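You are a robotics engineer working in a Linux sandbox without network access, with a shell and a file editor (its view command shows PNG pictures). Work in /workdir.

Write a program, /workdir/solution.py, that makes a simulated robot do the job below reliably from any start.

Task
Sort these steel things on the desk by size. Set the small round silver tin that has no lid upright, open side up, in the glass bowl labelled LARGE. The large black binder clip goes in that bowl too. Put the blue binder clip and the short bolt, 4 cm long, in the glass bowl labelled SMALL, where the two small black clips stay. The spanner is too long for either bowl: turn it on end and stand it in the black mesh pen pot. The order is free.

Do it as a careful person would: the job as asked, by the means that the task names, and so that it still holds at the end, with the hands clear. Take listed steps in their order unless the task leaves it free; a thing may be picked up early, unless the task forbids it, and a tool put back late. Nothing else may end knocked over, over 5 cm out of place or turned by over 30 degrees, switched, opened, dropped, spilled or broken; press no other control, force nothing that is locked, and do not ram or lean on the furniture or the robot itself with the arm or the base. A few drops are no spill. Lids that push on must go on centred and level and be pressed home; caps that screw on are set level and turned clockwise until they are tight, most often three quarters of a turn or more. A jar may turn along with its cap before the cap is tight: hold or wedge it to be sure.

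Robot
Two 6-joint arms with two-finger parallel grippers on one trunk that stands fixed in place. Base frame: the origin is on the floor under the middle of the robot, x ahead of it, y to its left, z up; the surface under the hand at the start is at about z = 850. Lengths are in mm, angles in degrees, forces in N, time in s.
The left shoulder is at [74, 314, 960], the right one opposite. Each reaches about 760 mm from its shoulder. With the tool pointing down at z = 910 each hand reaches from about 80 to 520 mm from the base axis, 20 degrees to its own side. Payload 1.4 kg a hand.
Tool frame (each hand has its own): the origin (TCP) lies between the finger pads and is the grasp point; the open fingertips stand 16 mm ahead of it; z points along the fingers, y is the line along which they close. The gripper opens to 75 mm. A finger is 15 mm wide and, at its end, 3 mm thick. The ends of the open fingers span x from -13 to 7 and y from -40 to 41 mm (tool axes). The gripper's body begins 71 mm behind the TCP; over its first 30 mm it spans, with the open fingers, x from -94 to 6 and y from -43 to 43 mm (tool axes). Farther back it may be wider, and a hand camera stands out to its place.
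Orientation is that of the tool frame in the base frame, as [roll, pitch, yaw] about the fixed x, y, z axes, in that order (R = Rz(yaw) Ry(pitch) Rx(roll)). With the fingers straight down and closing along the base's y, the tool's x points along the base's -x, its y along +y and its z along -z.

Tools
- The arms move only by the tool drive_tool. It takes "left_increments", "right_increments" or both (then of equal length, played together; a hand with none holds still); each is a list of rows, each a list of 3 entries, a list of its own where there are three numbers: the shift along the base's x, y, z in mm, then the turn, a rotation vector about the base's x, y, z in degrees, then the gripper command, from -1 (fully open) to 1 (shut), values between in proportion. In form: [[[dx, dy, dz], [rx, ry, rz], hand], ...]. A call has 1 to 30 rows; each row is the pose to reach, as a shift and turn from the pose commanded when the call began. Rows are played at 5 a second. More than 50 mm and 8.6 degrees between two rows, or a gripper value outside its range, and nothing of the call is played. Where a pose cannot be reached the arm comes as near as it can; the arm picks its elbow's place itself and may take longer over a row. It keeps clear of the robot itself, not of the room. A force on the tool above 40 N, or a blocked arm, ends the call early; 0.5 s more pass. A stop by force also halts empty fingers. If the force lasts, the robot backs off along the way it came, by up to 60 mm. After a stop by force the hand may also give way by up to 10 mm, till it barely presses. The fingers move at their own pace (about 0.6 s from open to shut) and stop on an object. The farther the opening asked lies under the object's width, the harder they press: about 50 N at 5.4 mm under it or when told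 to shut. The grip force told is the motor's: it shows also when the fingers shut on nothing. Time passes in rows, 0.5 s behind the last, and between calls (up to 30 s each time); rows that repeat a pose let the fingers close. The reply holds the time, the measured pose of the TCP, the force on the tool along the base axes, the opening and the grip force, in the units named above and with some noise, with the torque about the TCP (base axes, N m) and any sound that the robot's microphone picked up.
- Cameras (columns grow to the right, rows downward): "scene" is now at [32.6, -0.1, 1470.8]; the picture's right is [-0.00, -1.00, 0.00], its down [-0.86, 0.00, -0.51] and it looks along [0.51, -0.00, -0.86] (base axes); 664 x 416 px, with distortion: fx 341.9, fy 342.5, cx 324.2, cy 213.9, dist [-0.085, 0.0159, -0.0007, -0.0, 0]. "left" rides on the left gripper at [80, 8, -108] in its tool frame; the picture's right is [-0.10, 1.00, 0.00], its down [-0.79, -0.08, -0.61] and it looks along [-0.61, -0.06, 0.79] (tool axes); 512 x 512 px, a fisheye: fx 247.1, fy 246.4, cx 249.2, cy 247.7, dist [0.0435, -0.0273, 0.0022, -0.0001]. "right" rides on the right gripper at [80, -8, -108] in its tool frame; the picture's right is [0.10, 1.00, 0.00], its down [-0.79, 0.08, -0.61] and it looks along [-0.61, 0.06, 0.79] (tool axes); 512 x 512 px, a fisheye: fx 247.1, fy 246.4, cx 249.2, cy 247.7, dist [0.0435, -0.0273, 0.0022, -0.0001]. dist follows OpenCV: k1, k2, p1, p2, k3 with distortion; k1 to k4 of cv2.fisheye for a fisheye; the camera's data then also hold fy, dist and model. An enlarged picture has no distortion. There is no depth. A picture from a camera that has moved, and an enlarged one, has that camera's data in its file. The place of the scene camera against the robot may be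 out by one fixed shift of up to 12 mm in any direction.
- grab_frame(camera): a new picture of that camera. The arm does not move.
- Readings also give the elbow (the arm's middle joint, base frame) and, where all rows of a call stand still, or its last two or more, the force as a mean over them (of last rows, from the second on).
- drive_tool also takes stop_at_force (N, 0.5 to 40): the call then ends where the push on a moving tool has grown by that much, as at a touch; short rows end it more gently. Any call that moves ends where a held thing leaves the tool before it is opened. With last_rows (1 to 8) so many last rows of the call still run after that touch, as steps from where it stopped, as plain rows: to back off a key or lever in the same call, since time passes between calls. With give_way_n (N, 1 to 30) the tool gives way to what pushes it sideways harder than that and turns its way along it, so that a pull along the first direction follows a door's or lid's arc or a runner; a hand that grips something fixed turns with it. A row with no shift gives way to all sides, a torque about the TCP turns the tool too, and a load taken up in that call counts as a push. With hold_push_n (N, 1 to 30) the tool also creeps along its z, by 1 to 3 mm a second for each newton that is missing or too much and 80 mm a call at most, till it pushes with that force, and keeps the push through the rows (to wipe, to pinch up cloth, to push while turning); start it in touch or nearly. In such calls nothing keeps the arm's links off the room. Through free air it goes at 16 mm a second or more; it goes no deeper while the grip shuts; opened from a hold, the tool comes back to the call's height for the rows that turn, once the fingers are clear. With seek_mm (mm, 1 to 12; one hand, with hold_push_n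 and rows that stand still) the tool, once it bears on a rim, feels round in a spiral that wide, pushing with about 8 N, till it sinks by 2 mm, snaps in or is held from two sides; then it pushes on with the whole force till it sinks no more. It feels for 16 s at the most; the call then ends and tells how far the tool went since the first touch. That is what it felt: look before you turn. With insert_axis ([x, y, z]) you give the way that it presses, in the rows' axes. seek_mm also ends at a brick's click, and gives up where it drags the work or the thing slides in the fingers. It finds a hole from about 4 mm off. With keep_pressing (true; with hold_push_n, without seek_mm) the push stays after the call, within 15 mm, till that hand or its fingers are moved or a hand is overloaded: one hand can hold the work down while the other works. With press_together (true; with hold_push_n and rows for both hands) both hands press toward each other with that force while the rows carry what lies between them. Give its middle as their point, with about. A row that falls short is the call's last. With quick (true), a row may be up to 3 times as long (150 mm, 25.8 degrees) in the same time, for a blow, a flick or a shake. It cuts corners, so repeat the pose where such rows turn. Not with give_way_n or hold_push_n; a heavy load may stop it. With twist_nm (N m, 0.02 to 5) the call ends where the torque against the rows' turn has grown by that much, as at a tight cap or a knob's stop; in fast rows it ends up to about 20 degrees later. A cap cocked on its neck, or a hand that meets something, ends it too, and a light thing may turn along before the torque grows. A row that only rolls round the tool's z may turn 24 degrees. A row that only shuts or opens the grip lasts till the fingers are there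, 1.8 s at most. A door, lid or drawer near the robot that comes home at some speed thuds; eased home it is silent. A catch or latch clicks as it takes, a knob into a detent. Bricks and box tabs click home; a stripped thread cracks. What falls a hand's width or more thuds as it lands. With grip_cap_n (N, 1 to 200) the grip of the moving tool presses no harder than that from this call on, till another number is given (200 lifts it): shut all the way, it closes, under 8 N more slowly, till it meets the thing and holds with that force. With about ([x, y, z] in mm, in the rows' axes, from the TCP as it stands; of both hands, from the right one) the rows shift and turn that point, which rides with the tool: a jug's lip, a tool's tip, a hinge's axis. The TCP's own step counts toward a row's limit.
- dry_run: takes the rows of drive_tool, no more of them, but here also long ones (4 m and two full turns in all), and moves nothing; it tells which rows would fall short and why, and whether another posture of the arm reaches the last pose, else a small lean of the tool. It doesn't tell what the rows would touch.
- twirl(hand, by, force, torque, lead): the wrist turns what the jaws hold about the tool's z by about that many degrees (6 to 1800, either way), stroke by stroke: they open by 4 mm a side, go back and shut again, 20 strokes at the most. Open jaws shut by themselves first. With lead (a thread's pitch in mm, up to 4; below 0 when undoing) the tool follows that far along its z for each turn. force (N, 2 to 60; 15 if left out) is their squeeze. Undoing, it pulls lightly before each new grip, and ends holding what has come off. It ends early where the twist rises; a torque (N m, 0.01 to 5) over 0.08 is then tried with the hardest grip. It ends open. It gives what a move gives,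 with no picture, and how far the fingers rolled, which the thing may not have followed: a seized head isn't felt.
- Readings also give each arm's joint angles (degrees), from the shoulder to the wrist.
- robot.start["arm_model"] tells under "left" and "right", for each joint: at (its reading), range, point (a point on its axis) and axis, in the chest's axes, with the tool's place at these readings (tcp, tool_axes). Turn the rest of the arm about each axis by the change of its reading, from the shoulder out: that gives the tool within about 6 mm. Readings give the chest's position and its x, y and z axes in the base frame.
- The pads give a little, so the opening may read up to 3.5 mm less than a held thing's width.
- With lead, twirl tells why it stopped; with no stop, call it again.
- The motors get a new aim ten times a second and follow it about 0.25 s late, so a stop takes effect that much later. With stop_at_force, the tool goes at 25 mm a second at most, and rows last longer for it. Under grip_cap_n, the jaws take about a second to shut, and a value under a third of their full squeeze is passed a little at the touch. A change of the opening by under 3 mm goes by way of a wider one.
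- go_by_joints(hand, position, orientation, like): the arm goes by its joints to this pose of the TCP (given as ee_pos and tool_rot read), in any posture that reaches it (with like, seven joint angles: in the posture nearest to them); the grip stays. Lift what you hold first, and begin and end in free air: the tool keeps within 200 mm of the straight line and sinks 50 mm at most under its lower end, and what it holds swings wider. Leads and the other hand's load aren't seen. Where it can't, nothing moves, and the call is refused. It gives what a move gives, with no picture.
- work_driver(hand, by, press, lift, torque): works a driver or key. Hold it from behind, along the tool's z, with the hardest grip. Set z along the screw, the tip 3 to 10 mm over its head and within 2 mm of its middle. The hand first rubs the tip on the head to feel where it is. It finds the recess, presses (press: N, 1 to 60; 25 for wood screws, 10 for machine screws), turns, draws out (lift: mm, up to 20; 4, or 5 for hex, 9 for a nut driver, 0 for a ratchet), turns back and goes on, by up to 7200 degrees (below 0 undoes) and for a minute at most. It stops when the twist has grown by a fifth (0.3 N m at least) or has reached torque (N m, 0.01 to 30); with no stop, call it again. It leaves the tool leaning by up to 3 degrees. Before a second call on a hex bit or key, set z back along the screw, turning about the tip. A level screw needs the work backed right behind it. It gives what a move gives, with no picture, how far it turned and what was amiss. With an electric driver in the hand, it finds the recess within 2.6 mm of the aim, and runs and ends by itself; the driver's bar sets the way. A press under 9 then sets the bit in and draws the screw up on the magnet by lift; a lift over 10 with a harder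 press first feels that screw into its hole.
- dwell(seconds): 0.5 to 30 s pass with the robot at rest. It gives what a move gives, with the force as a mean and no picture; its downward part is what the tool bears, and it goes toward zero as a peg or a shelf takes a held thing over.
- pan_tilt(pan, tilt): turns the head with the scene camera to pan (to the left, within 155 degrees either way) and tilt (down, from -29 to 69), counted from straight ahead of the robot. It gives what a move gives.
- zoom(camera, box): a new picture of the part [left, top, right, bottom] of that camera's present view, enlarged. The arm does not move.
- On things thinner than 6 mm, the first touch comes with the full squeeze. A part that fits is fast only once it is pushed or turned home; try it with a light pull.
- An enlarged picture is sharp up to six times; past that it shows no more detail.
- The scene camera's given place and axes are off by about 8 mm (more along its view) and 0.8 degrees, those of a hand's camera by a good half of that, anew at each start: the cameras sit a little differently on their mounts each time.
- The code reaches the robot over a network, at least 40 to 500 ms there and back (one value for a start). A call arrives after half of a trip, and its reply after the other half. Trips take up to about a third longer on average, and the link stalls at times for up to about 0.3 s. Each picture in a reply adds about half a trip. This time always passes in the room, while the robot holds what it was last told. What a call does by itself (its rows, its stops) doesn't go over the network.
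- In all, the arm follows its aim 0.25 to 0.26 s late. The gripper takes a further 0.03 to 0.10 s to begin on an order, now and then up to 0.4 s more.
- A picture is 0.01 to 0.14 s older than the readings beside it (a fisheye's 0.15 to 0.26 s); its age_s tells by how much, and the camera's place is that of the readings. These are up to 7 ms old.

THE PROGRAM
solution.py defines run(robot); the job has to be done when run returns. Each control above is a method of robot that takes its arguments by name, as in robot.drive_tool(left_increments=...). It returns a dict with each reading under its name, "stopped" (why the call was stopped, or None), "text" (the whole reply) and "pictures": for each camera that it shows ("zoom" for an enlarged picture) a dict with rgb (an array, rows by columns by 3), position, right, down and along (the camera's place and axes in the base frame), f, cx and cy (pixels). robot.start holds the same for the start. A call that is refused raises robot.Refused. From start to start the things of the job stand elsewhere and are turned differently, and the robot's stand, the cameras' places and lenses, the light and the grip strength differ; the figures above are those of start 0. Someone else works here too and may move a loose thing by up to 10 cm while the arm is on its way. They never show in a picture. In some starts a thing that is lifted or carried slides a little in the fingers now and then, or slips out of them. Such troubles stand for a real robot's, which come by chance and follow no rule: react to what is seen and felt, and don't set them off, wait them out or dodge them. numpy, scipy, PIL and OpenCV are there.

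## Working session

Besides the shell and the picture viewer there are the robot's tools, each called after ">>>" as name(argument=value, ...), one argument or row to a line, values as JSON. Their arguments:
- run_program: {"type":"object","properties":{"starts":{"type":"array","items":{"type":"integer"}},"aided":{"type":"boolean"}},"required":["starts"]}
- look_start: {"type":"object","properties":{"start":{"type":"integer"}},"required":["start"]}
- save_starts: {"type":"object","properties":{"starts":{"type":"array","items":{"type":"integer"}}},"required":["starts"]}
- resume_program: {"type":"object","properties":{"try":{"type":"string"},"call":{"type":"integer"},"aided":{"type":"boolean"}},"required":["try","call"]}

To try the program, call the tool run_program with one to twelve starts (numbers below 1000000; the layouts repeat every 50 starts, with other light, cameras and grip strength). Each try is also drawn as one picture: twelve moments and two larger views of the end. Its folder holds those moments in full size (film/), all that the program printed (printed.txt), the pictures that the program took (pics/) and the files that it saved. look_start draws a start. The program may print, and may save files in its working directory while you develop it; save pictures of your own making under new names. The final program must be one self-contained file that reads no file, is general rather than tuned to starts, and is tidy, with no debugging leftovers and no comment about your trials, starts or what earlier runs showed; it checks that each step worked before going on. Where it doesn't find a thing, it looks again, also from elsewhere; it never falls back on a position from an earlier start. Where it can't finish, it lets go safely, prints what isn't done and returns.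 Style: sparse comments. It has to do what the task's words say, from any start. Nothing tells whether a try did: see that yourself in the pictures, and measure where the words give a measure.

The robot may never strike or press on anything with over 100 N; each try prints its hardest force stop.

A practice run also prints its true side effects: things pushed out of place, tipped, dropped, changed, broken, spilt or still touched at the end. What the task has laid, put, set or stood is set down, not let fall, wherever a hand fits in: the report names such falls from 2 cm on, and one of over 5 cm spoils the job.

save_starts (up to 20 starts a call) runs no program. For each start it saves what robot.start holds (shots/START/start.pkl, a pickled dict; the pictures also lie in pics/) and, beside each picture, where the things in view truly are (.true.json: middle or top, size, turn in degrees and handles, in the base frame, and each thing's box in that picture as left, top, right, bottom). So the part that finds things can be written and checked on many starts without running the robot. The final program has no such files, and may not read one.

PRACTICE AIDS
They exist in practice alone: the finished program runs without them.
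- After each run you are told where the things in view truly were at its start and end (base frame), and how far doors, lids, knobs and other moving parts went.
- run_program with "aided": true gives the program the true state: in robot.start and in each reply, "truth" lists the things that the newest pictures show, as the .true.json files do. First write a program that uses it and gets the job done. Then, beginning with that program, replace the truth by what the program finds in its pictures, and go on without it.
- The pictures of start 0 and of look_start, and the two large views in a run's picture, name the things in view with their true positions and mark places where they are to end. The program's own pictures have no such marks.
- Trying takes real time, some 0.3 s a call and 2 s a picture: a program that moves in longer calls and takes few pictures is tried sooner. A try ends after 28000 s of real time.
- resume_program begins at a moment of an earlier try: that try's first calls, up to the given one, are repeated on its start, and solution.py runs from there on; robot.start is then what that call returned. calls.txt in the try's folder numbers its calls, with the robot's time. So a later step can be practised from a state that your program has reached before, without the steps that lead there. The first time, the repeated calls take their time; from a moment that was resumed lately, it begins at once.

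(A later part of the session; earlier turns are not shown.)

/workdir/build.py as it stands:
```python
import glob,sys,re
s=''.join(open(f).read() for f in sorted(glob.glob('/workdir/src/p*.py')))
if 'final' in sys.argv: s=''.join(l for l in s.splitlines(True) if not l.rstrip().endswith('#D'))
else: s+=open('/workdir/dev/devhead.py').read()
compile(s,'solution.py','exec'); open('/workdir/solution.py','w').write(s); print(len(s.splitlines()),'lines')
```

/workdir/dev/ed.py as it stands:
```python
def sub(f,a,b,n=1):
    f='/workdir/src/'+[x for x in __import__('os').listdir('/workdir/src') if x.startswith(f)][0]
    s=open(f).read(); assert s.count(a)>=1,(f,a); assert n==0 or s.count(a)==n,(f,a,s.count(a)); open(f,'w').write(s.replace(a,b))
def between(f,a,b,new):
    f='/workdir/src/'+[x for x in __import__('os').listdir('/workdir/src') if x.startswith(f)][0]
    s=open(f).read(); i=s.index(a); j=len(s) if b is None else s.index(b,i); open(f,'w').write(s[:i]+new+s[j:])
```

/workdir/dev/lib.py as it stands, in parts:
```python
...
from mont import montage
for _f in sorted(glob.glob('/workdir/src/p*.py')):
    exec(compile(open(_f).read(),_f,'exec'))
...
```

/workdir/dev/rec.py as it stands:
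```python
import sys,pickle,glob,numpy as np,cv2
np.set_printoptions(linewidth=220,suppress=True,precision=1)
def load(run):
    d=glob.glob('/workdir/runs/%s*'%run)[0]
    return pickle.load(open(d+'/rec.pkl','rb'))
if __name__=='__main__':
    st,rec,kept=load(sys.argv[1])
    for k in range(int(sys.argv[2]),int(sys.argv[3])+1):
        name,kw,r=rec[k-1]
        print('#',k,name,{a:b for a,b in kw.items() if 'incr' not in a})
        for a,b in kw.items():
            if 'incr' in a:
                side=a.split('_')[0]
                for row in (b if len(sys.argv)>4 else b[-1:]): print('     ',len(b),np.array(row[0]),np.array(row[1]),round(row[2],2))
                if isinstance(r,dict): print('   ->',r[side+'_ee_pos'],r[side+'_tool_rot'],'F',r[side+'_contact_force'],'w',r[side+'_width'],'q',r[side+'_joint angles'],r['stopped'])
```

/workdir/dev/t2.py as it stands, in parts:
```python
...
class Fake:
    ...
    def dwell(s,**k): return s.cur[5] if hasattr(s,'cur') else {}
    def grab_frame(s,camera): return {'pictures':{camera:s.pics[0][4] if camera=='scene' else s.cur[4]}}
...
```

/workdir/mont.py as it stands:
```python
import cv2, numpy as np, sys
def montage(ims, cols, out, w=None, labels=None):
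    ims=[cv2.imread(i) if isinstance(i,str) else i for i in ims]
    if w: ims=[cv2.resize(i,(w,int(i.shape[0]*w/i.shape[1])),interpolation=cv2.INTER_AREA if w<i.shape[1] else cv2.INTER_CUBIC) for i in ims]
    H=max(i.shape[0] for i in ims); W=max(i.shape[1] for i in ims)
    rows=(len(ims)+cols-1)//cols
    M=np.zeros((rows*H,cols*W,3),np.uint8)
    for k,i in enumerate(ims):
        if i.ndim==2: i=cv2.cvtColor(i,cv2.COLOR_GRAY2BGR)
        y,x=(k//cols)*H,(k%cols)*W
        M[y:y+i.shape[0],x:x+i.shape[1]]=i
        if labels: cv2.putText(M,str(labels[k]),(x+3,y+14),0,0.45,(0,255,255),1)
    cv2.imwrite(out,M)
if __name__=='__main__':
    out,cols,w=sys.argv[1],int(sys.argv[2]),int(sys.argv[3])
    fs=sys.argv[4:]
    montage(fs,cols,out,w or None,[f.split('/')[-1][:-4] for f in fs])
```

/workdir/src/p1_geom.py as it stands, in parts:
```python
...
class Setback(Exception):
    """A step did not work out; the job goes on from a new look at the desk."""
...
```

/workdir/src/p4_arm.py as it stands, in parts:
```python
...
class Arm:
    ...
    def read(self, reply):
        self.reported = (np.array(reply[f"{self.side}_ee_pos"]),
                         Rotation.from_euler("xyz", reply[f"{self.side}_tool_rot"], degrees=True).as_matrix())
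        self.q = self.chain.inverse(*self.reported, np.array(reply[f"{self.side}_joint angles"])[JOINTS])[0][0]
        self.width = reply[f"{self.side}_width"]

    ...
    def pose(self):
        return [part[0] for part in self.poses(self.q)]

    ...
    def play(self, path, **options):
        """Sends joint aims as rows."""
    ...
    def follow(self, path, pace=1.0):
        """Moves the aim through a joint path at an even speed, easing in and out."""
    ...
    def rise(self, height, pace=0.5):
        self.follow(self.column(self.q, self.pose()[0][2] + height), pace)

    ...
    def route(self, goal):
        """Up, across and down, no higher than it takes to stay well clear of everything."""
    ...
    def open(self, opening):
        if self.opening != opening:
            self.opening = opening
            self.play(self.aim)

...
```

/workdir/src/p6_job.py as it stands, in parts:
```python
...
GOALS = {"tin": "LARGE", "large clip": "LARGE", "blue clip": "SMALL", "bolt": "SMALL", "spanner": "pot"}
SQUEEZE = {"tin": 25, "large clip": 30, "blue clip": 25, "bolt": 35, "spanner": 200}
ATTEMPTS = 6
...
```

>>> resume_program(
  try="011_start51",
  call=334,
  aided=true,
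)

```text
start 51: the program ran to its end; ended at 530 s after 23 calls; force stops 0; side effects: spanner is still touched; picture: runs/013_start51/film.png
truly, at the start (base frame, mm): silver disc tin middle [507.0, 287.0, 859.0], turned -125.0 degrees; LARGE bowl top [549.0, 126.0, 856.0], turned 74.0 degrees; large binder clip middle [454.0, 84.0, 857.0], turned 56.0 degrees; glass bowl middle [549.0, 126.0, 878.0], turned 74.0 degrees; blue binder clip middle [459.0, -289.0, 854.0], turned 103.0 degrees; glass bowl middle [540.0, -270.0, 878.0], turned 1.0 degrees; small bolt middle [507.0, -129.0, 856.0], turned 110.0 degrees; spanner middle [382.0, 20.0, 854.0], turned -110.0 degrees; pen pot middle [570.0, -10.0, 899.0], turned -80.0 degrees; blue binder clip lever middle [443.0, -293.0, 855.0], turned to -0.0 degrees (shut 0.0, open 160.0); blue binder clip lever middle [443.0, -293.0, 852.0], turned to -0.0 degrees (shut 0.0, open 160.0); blue binder clip jaw middle [459.0, -289.0, 856.0], turned to -0.0 degrees (shut 0.0, open 38.0); small binder clip jaw middle [553.0, -250.0, 867.0], turned to -0.0 degrees (shut 0.0, open 38.0); pick-up magnet middle [640.0, 420.0, 872.0], turned -90.0 degrees; foam screen wiper middle [680.0, -470.0, 865.0]; usb stick middle [650.0, -550.0, 854.0], turned -65.0 degrees
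truly, at the end (base frame, mm): silver disc tin middle [550.0, 114.0, 865.0], turned 160.0 degrees; large binder clip middle [564.0, 141.0, 867.0], turned 143.0 degrees; glass bowl middle [550.0, 126.0, 878.0], turned 73.0 degrees; glass bowl middle [540.0, -270.0, 878.0], turned 1.0 degrees; spanner middle [384.0, 18.0, 987.0], turned -109.0 degrees; pen pot middle [570.0, -10.0, 899.0], turned -80.0 degrees; large binder clip jaw middle [565.0, 143.0, 871.0], turned to -0.0 degrees (shut 0.0, open 38.0); small binder clip jaw middle [553.0, -250.0, 867.0], turned to -0.0 degrees (shut 0.0, open 38.0); blue binder clip jaw middle [536.0, -288.0, 864.0], turned to -0.0 degrees (shut 0.0, open 38.0); usb stick middle [650.0, -550.0, 854.0], turned -65.0 degrees; foam screen wiper middle [680.0, -470.0, 865.0]; plywood base board middle [819.0, 5.0, 856.0], turned -85.0 degrees
truly, parts that move: blue binder clip lever turns from 0 (shut) to 160 (open) degrees: -0 at the start, -0 to -0 on the way, -0 at the end; blue binder clip lever turns from 0 (shut) to 160 (open) degrees: -0 at the start, -0 to -0 on the way, -0 at the end; blue binder clip jaw turns from 0 (shut) to 38 (open) degrees: -0 at the start, -0 to -0 on the way, -0 at the end; small binder clip jaw turns from 0 (shut) to 38 (open) degrees: -0 at the start, -0 to -0 on the way, -0 at the end; large binder clip lever turns from 0 (shut) to 160 (open) degrees: -0 at the start, -0 to -0 on the way, -0 at the end; large binder clip lever turns from 0 (shut) to 160 (open) degrees: 0 at the start, 0 to 0 on the way, 0 at the end; large binder clip lever turns from 0 (shut) to 160 (open) degrees: -0 at the start, -0 to -0 on the way, -0 at the end; large binder clip jaw turns from 0 (shut) to 38 (open) degrees: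 -0 at the start, -0 to -0 on the way, -0 at the end
[395.3, 55.1, 870.5] 11.5 55.9
12.0 23.7
513.9 [390.9, 57.6, 872.7] 12.0 24.3 None [([377.0, 23.0, 855.0], -109.0, 1)]
515.3 [391.6, 57.5, 884.0] 12.0 23.4 None [([378.0, 22.0, 866.0], -109.0, 2)]
516.9 [392.0, 56.8, 899.5] 12.0 23.9 None [([379.0, 22.0, 882.0], -109.0, 1)]
518.4 [392.4, 56.9, 914.1] 12.0 24.0 None [([379.0, 21.0, 897.0], -109.0, 2)]
519.9 [392.8, 57.0, 929.8] 12.0 23.8 None [([379.0, 21.0, 912.0], -109.0, 2)]
521.5 [393.0, 56.7, 944.7] 12.0 24.1 None [([380.0, 21.0, 927.0], -109.0, 1)]
523.0 [394.0, 56.7, 962.2] 12.0 23.8 None [([380.0, 21.0, 945.0], -109.0, 1)]
524.5 [394.2, 56.2, 981.7] 12.0 23.3 None [([381.0, 20.0, 965.0], -109.0, 1)]
526.0 [395.0, 55.8, 1000.4] 12.0 23.8 None [([382.0, 19.0, 984.0], -109.0, 1)]
527.2 [396.7, 54.9, 1003.4] 12.0 23.8 None [([384.0, 18.0, 987.0], -109.0, 2)]
[([384.0, 18.0, 987.0], -109.0, 2)]
```

```bash
cd /workdir; cat > solution.py <<'EOF'
import numpy as np
def run(robot):
    def tell(r):
        tr = r.get('truth', []); tr = tr.get('things', []) if isinstance(tr, dict) else tr
        print([(t['centre'], t.get('yaw'), t.get('tilt')) for t in tr if t['name'] == 'spanner'])
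    s = robot.start
    print(s['left_ee_pos'], s['left_width'], s['left_grasp_force'])
    r = robot.drive_tool(left_increments=[[[0, 0, 7], [0, 0, 0], 1.0], [[0, 0, 15], [0, 0, 0], 1.0], [[0, 0, 25], [0, 0, 0], 1.0]])
    for k in range(5):
        r = robot.dwell(seconds=4)
        print(r['clock'], r['left_ee_pos'], r['left_width'], r['left_grasp_force'], r['stopped'], end=' ')
        tell(robot.grab_frame(camera='left'))
        if r['left_width'] < 3: break
EOF
```

```text
(no output)
```

>>> resume_program(
  try="011_start51",
  call=334,
  aided=true,
)

```text
start 51: the program ran to its end; ended at 539 s after 11 calls; force stops 0; side effects: spanner is still touched; picture: runs/014_start51/film.png
truly, at the start (base frame, mm): silver disc tin middle [507.0, 287.0, 859.0], turned -125.0 degrees; LARGE bowl top [549.0, 126.0, 856.0], turned 74.0 degrees; large binder clip middle [454.0, 84.0, 857.0], turned 56.0 degrees; glass bowl middle [549.0, 126.0, 878.0], turned 74.0 degrees; blue binder clip middle [459.0, -289.0, 854.0], turned 103.0 degrees; glass bowl middle [540.0, -270.0, 878.0], turned 1.0 degrees; small bolt middle [507.0, -129.0, 856.0], turned 110.0 degrees; spanner middle [382.0, 20.0, 854.0], turned -110.0 degrees; pen pot middle [570.0, -10.0, 899.0], turned -80.0 degrees; blue binder clip lever middle [443.0, -293.0, 855.0], turned to -0.0 degrees (shut 0.0, open 160.0); blue binder clip lever middle [443.0, -293.0, 852.0], turned to -0.0 degrees (shut 0.0, open 160.0); blue binder clip jaw middle [459.0, -289.0, 856.0], turned to -0.0 degrees (shut 0.0, open 38.0); small binder clip jaw middle [553.0, -250.0, 867.0], turned to -0.0 degrees (shut 0.0, open 38.0); pick-up magnet middle [640.0, 420.0, 872.0], turned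 -90.0 degrees; foam screen wiper middle [680.0, -470.0, 865.0]; usb stick middle [650.0, -550.0, 854.0], turned -65.0 degrees
truly, at the end (base frame, mm): LARGE bowl top [550.0, 126.0, 856.0], turned 73.0 degrees; glass bowl middle [550.0, 126.0, 878.0], turned 73.0 degrees; glass bowl middle [540.0, -270.0, 878.0], turned 1.0 degrees; spanner middle [379.0, 21.0, 865.0], turned -110.0 degrees; pen pot middle [570.0, -10.0, 899.0], turned -80.0 degrees; large binder clip lever middle [552.0, 125.0, 888.0], turned to -0.0 degrees (shut 0.0, open 160.0); small binder clip jaw middle [553.0, -250.0, 867.0], turned to -0.0 degrees (shut 0.0, open 38.0); blue binder clip jaw middle [536.0, -288.0, 864.0], turned to -0.0 degrees (shut 0.0, open 38.0); usb stick middle [650.0, -550.0, 854.0], turned -65.0 degrees; plywood base board middle [819.0, 5.0, 856.0], turned -85.0 degrees; foam screen wiper middle [680.0, -470.0, 865.0]; pick-up magnet middle [640.0, 420.0, 872.0], turned -90.0 degrees
truly, parts that move: blue binder clip lever turns from 0 (shut) to 160 (open) degrees: -0 at the start, -0 to -0 on the way, -0 at the end; blue binder clip lever turns from 0 (shut) to 160 (open) degrees: -0 at the start, -0 to -0 on the way, -0 at the end; blue binder clip jaw turns from 0 (shut) to 38 (open) degrees: -0 at the start, -0 to -0 on the way, -0 at the end; small binder clip jaw turns from 0 (shut) to 38 (open) degrees: -0 at the start, -0 to -0 on the way, -0 at the end; large binder clip lever turns from 0 (shut) to 160 (open) degrees: -0 at the start, -0 to -0 on the way, -0 at the end
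[395.3, 55.1, 870.5] 11.5 55.9
517.4 [392.0, 57.0, 881.1] 11.5 56.3 None [([378.0, 22.0, 864.0], -109.0, 1)]
522.5 [392.3, 57.0, 881.6] 11.5 55.4 None [([379.0, 22.0, 864.0], -109.0, 1)]
527.7 [392.5, 56.9, 881.9] 11.5 56.4 None [([379.0, 22.0, 864.0], -110.0, 1)]
532.8 [392.6, 56.7, 882.0] 11.5 55.9 None [([379.0, 22.0, 865.0], -110.0, 1)]
537.9 [392.7, 56.6, 882.3] 11.5 55.8 None [([379.0, 21.0, 865.0], -110.0, 1)]
```

```bash
cd /workdir; python3 - <<'EOF'
import sys; sys.path.insert(0,'dev')
from ed import *
sub('p6','"spanner": 200}','"spanner": 30}')
EOF
python3 build.py; for r in runs/009_* runs/010_* runs/011_*; do echo -n "$(basename $r) "; grep -A12 "pick large clip" $r/dev.txt >/dev/null; awk '/pick large clip/{f=1} f&&/  set /{print; exit}' $r/dev.txt | cut -c1-200; done; cat dev/t13.py | head -40
```

```text
1784 lines
009_start10 #159    set c76 ypr(-60 22 10) o38 gap4 [29.5  3.5  3.5 -9.9 24. ] -6.4 [-2.5  0.7 -6.4] [0.2 1.3 0.1] 31.8
009_start11 #157    set c46 ypr(-80 12 10) o38 gap4 [18.   4.   1.5  0.  26. ] -3.2 [-0.3  1.1 -3.2] [0.1 0.5 0.2] 31.3
009_start12 #189    set c59 ypr(-80 12 10) o38 gap4 [18.  -0.5  1.5  0.  26. ] -1.4 [ 0.3  0.1 -1.4] [-0.   0.3  0.2] 31.0
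009_start5 #170    set c46 ypr(-40 12 10) o38 gap4 [17.4  2.   4.5 -9.9 24. ] -1.4 [ 0.4 -0.7 -1.4] [ 0.   0.  -0.1] 31.5
009_start7 #164    set c47 ypr(60 -0 -10) o38 gap6 [ 16.   -0.5   1.5  -9.9 -24. ] 0.4 [-0.7  0.3  0.4] [-0.2  0.6  0.1] 31.6
009_start8 #159    set c65 ypr(-100 32 20) o38 gap4 [ 16.9  -2.    2.    0.  -26. ] -4.6 [ 1.4  1.1 -4.6] [ 0.1 -0.4  0.2] 31.5
009_start9 #166    set c33 ypr(80 -0 -10) o38 gap7 [ 17.1   6.    3.    0.  -26. ] 0.1 [-1.7 -0.2  0.1] [ 0.3  0.6 -0.2] 31.5
010_start0 #161    set c38 ypr(-40 12 0) o38 gap5 [ 17.6   2.5   1.  -18.4  18.4] 0.7 [0.7 1.1 0.7] [ 0.1 -0.2  0.2] 31.2
010_start13 010_start14 #151    set c24 ypr(-100 32 0) o38 gap8 [ 13.3   2.5   3.    0.  -22. ] 0.4 [ 0.2 -0.   0.4] [0.1 0.1 0.1] 31.3
010_start15 #170    set c52 ypr(-0 22 0) o38 gap5 [ 23.3   3.    2.5 -26.    0. ] -1.0 [-1.3  0.8 -1. ] [ 0.1  0.3 -0. ] 31.3
010_start16 #166    set c40 ypr(-100 -0 10) o38 gap5 [11.2  0.5  2.   9.9 24. ] -0.6 [-0.6 -0.7 -0.6] [ 0.   0.  -0.2] 31.5
010_start17 #157    set c54 ypr(-60 -0 10) o38 gap5 [12.6 -2.5  2.1 -9.9 24. ] -2.6 [ 0.2 -0.8 -2.6] [-0.2  0.5  0.3] 31.4
010_start18 #158    set c73 ypr(60 32 -20) o38 gap7 [18.2 -5.5  3.5 18.4 18.4] -1.8 [-1.3 -0.5 -1.8] [ 0.2  0.3 -0.2] 31.4
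010_start19 #159    set c30 ypr(-100 -0 0) o38 gap6 [16.4  4.   3.   0.  26. ] -0.3 [-0.5 -0.6 -0.3] [-0.1  0.1  0.1] 31.4
011_start13 #165    set c37 ypr(40 12 0) o38 gap6 [ 18.7   4.    2.  -18.4 -18.4] -4.5 [-0.2  2.  -4.5] [0.4 0.3 0.1] 31.8
011_start51 #169    set c64 ypr(60 22 -10) o38 gap4 [15.4 -4.5  2.5 18.4 18.4] 0.0 [-0.4  0.1  0. ] [-0.   0.1  0.2] 31.5
011_start52 #184    set c75 ypr(-0 32 0) o38 gap4 [ 24.  -2.   3. -22.   0.] -6.1 [-1.6  0.8 -6.1] [0.2 0.8 0. ] 31.5
011_start53 #173    set c58 ypr(-0 22 0) o38 gap5 [ 23.3   1.5   2.5 -26.    0. ] -0.3 [ 0.4 -0.4 -0.3] [-0.1 -0.2  0.2] 31.4
011_start54 #157    set c122 ypr(-0 32 0) o38 gap5 [ 20.1 -17.5   2.5  -9.    0. ] -2.9 [-2.4  0.6 -2.9] [0.4 1.2 0.3] 31.3
011_start56 #156    set c57 ypr(-40 22 0) o38 gap5 [ 20.5  -0.5   3.5 -15.6  15.6] -1.9 [-0.8  0.5 -1.9] [ 0.2  0.1 -0. ] 31.2
011_start58 #165    set c69 ypr(80 32 -20) o38 gap4 [16.3 -4.   1.5  9.9 24. ] -0.7 [ 0.2 -0.2 -0.7] [ 0.  -0.1 -0.2] 31.2
011_start63 #177    set c34 ypr(-120 12 10) o38 gap5 [15.6  3.5  3.  18.4 18.4] 0.5 [-1.1 -0.7  0.5] [-0.1  0.1  0.2] 32.0
from lib import *
from rec import load
import re
def things(r):
    tr=r.get('truth',[]); return tr.get('things',[]) if isinstance(tr,dict) else tr
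for run in sys.argv[1:]:
    st,rec,kept=load(run); txt=open(f'runs/{run}/dev.txt').read(); out=[]
    picks=[(int(m.group(1)),m.group(2)) for m in re.finditer(r'#(\d+) +pick (tin|large clip|blue clip|bolt|spanner)',txt)]
    for tag,n,dd,th in kept:
        if tag!='over': continue
        kind=[k for i,k in picks if i<=n][-1]
        m=re.search(r'#(\d+) +set (.*)',txt[txt.index('#%d '%n):])
        if not m: continue
        a=re.search(r'\[(.*?)\]',m.group(2)).group(1).split()
        T=things(rec[n-1][2]); t=[t for t in T if t['name']==NAMES[kind] and 'centre' in t]
        if not t: out.append(kind+' unseen'); continue
        t=t[0]; c=np.array(t['centre'][:2])
        if kind=='spanner': out.append('sp tilt%d'%t['tilt']); continue
        B=[np.array(b['centre'][:2]) for b in T+things(st) if b['name']=='glass bowl']
        b=min(B[:len([b for b in T if b['name']=='glass bowl'])] or B,key=lambda b:np.linalg.norm(b-c))
        out.append('%s %s t%d'%(kind[:5],(c-b-np.array(a[3:5],float)).round().astype(int),t['tilt']))
    print(run[:3],run[9:],' | '.join(out))
```

```bash
cd /workdir; python3 dev/t13.py $(cd runs; ls -d 009_* 010_* 011_*) 2>&1 | cut -c1-220 | tail -50; cat dev/kv.py
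```

```text
009 10 tin [-3  1] t1 | large [ 1 -6] t23 | blue  [ 1 -1] t37 | bolt [-3 -3] t53 | sp tilt85
009 11 tin [1 3] t7 | large [1 1] t16 | blue  [ 3 -1] t16 | bolt [1 1] t28 | sp tilt97
009 12 tin [2 1] t9 | large [ 0 -5] t17 | blue  [ 0 -2] t30 | bolt [ 1 -1] t44 | sp tilt85
009 5 tin [1 0] t1 | large [1 1] t11 | blue  [4 1] t29 | bolt [1 3] t8 | sp tilt79
009 7 tin [2 2] t0 | large [ 0 -1] t14 | blue  [5 1] t38 | bolt [-2  3] t15 | sp tilt78
009 8 tin [2 2] t1 | large [-3 -1] t24 | blue  [-2  1] t29 | bolt [4 2] t14 | sp tilt77
009 9 tin [1 2] t6 | large [-2 -2] t11 | blue  [ 3 -1] t38 | bolt [-1  2] t13 | sp tilt93
010 0 tin [2 2] t1 | large [-1  2] t6 | blue  [ 1 -4] t6 | bolt [-2  2] t33 | sp tilt78
010 13 
010 14 tin [2 1] t5 | large [ 1 -1] t6 | blue  [ 2 -1] t26 | bolt [1 4] t28 | sp tilt86
010 15 tin [4 2] t1 | large [-3  0] t15 | blue  [ 2 -1] t39 | bolt [-2  2] t24 | sp tilt85
010 16 tin [ 4 -1] t2 | large [-2 -3] t12 | blue  [-2 -1] t12 | bolt [0 8] t16 | sp tilt88
010 17 tin [2 0] t0 | large [1 0] t16 | blue  [0 0] t3 | bolt [-2  4] t21 | sp tilt85
010 18 tin [ 4 -1] t5 | large [4 3] t16 | blue  [ 2 -1] t37 | bolt [3 0] t18 | sp tilt84
010 19 tin [-1 -2] t4 | large [2 2] t6 | blue  [ 1 -2] t38 | bolt [2 2] t25 | sp tilt85
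011 13 tin [0 4] t1 | large [-6  1] t14 | blue  [ 1 -1] t57 | bolt [5 2] t54 | bolt [4 3] t53 | sp tilt79
011 51 tin [3 1] t1 | large [-3 -2] t9 | blue  [2 2] t21 | bolt [1 0] t12
011 52 tin [3 1] t4 | large [-1  1] t12 | blue  [4 3] t39 | bolt [-1  1] t23 | sp tilt79
011 53 tin [4 4] t5 | large [-2  1] t15 | blue  [0 5] t56 | bolt [-3  3] t24 | sp tilt79
011 54 tin [3 5] t3 | large [-2  2] t1 | blue  [3 1] t42 | bolt [-1  1] t49 | sp tilt86
011 56 tin [3 2] t6 | large [ 0 -4] t4 | blue  [ 3 -2] t40 | bolt [ 0 -4] t18 | sp tilt85
011 58 tin [-2  3] t1 | large [-4  2] t21 | blue  [-1  0] t38 | bolt [2 3] t47 | sp tilt77
011 63 tin [1 2] t2 | large [1 3] t19 | blue  [ 2 -2] t11 | bolt [2 0] t45 | sp tilt79
from lib import *
from rec import load
ims=[]
tag0=sys.argv[1]
for run in sys.argv[3:]:
    run,*ns=run.split(':')
    st,rec,kept=load(run)
    for tag,n,d,th in kept:
        if tag==tag0 and (not ns or str(n) in ns):
            v=unkeep(d)
            if tag=='inspect':
                g=Grid.around(th[0]['at'],62,0.4); im=show(Plan(g,*v.flatten(g,DESK+11),v.eye))
            elif tag=='hover':
                t=unthing(th[0]); g=Grid.around(t.at,max(t.reach+15,45),max(t.reach+15,45)/150); im=show(Plan(g,*v.flatten(g),v.eye),[t])
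            else: im=v.rgb[...,::-1].copy(); im=cv2.resize(im,None,fx=480/im.shape[1],fy=480/im.shape[1],interpolation=cv2.INTER_AREA)
            ims.append(label(im,'%s #%d'%(run.replace('_start','_'),n)))
tile(ims,int(sys.argv[2]),'a.png')
```

```bash
cd /workdir; cat > dev/drophook.py <<'EOF'


# ---- development only: lets each thing fall once, to exercise the recovery
_dropped = set(); _travel = Arm.travel
def _drop_travel(self, goal):
    if self.load is None or self.load.kind in _dropped or self.load.kind not in DROP_KINDS:
        return _travel(self, goal)
    _dropped.add(self.load.kind)
    rng = np.random.default_rng(int(abs(self.q).sum() * 1000))
    up, across, down = self.route(goal)
    if rng.random() < DROP_LOW:
        self.rise(rng.uniform(20, 40), 0.5); how = 'lift'
    else:
        if len(up) > 1: self.follow(up, 0.5)
        f = rng.uniform(0.15, 0.9); self.follow(across[:max(2, int(f * len(across)))], 0.7); how = 'way %.2f' % f
    print('DROP', self.load.kind, how, self.pose()[0].round())
    self.opening = self.width + rng.uniform(1, 4); self.play([self.aim] * 2)
    self.opening = 0.0; self.play([self.aim] * 4)
    r = self.robot.dwell(seconds=1.5)
    tr = self.robot.grab_frame(camera='scene').get('truth', []); tr = tr.get('things', []) if isinstance(tr, dict) else tr
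    name = {'tin': 'silver disc tin', 'large clip': 'large binder clip', 'blue clip': 'blue binder clip', 'bolt': 'small bolt', 'spanner': 'spanner'}[self.load.kind]
    print('  landed', [(t.get('centre'), t.get('tilt')) for t in tr if t['name'] == name], r[self.side + '_width'])
    raise Setback('dropped on purpose')
Arm.travel = _drop_travel
EOF
cat > build.py <<'EOF'
import glob,sys,re
s=''.join(open(f).read() for f in sorted(glob.glob('/workdir/src/p*.py')))
if 'final' in sys.argv: s=''.join(l for l in s.splitlines(True) if not l.rstrip().endswith('#D'))
else: s+=open('/workdir/dev/devhead.py').read()
if 'drop' in sys.argv:
    kinds=[a.replace('_',' ') for a in sys.argv[sys.argv.index('drop')+2:]]
    s+='\nDROP_LOW = %s\nDROP_KINDS = %s\n'%(sys.argv[sys.argv.index('drop')+1], kinds or 'list(GOALS)')+open('/workdir/dev/drophook.py').read()
compile(s,'solution.py','exec'); open('/workdir/solution.py','w').write(s); print(len(s.splitlines()),'lines')
EOF
grep -n "NAMES" dev/lib.py | head -3; python3 build.py drop 0.55
```

```text
7:NAMES={'tin':'silver disc tin','large clip':'large binder clip','blue clip':'blue binder clip','bolt':'small bolt','spanner':'spanner','pot':'pen pot','bowl':'glass bowl'}
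1811 lines
```

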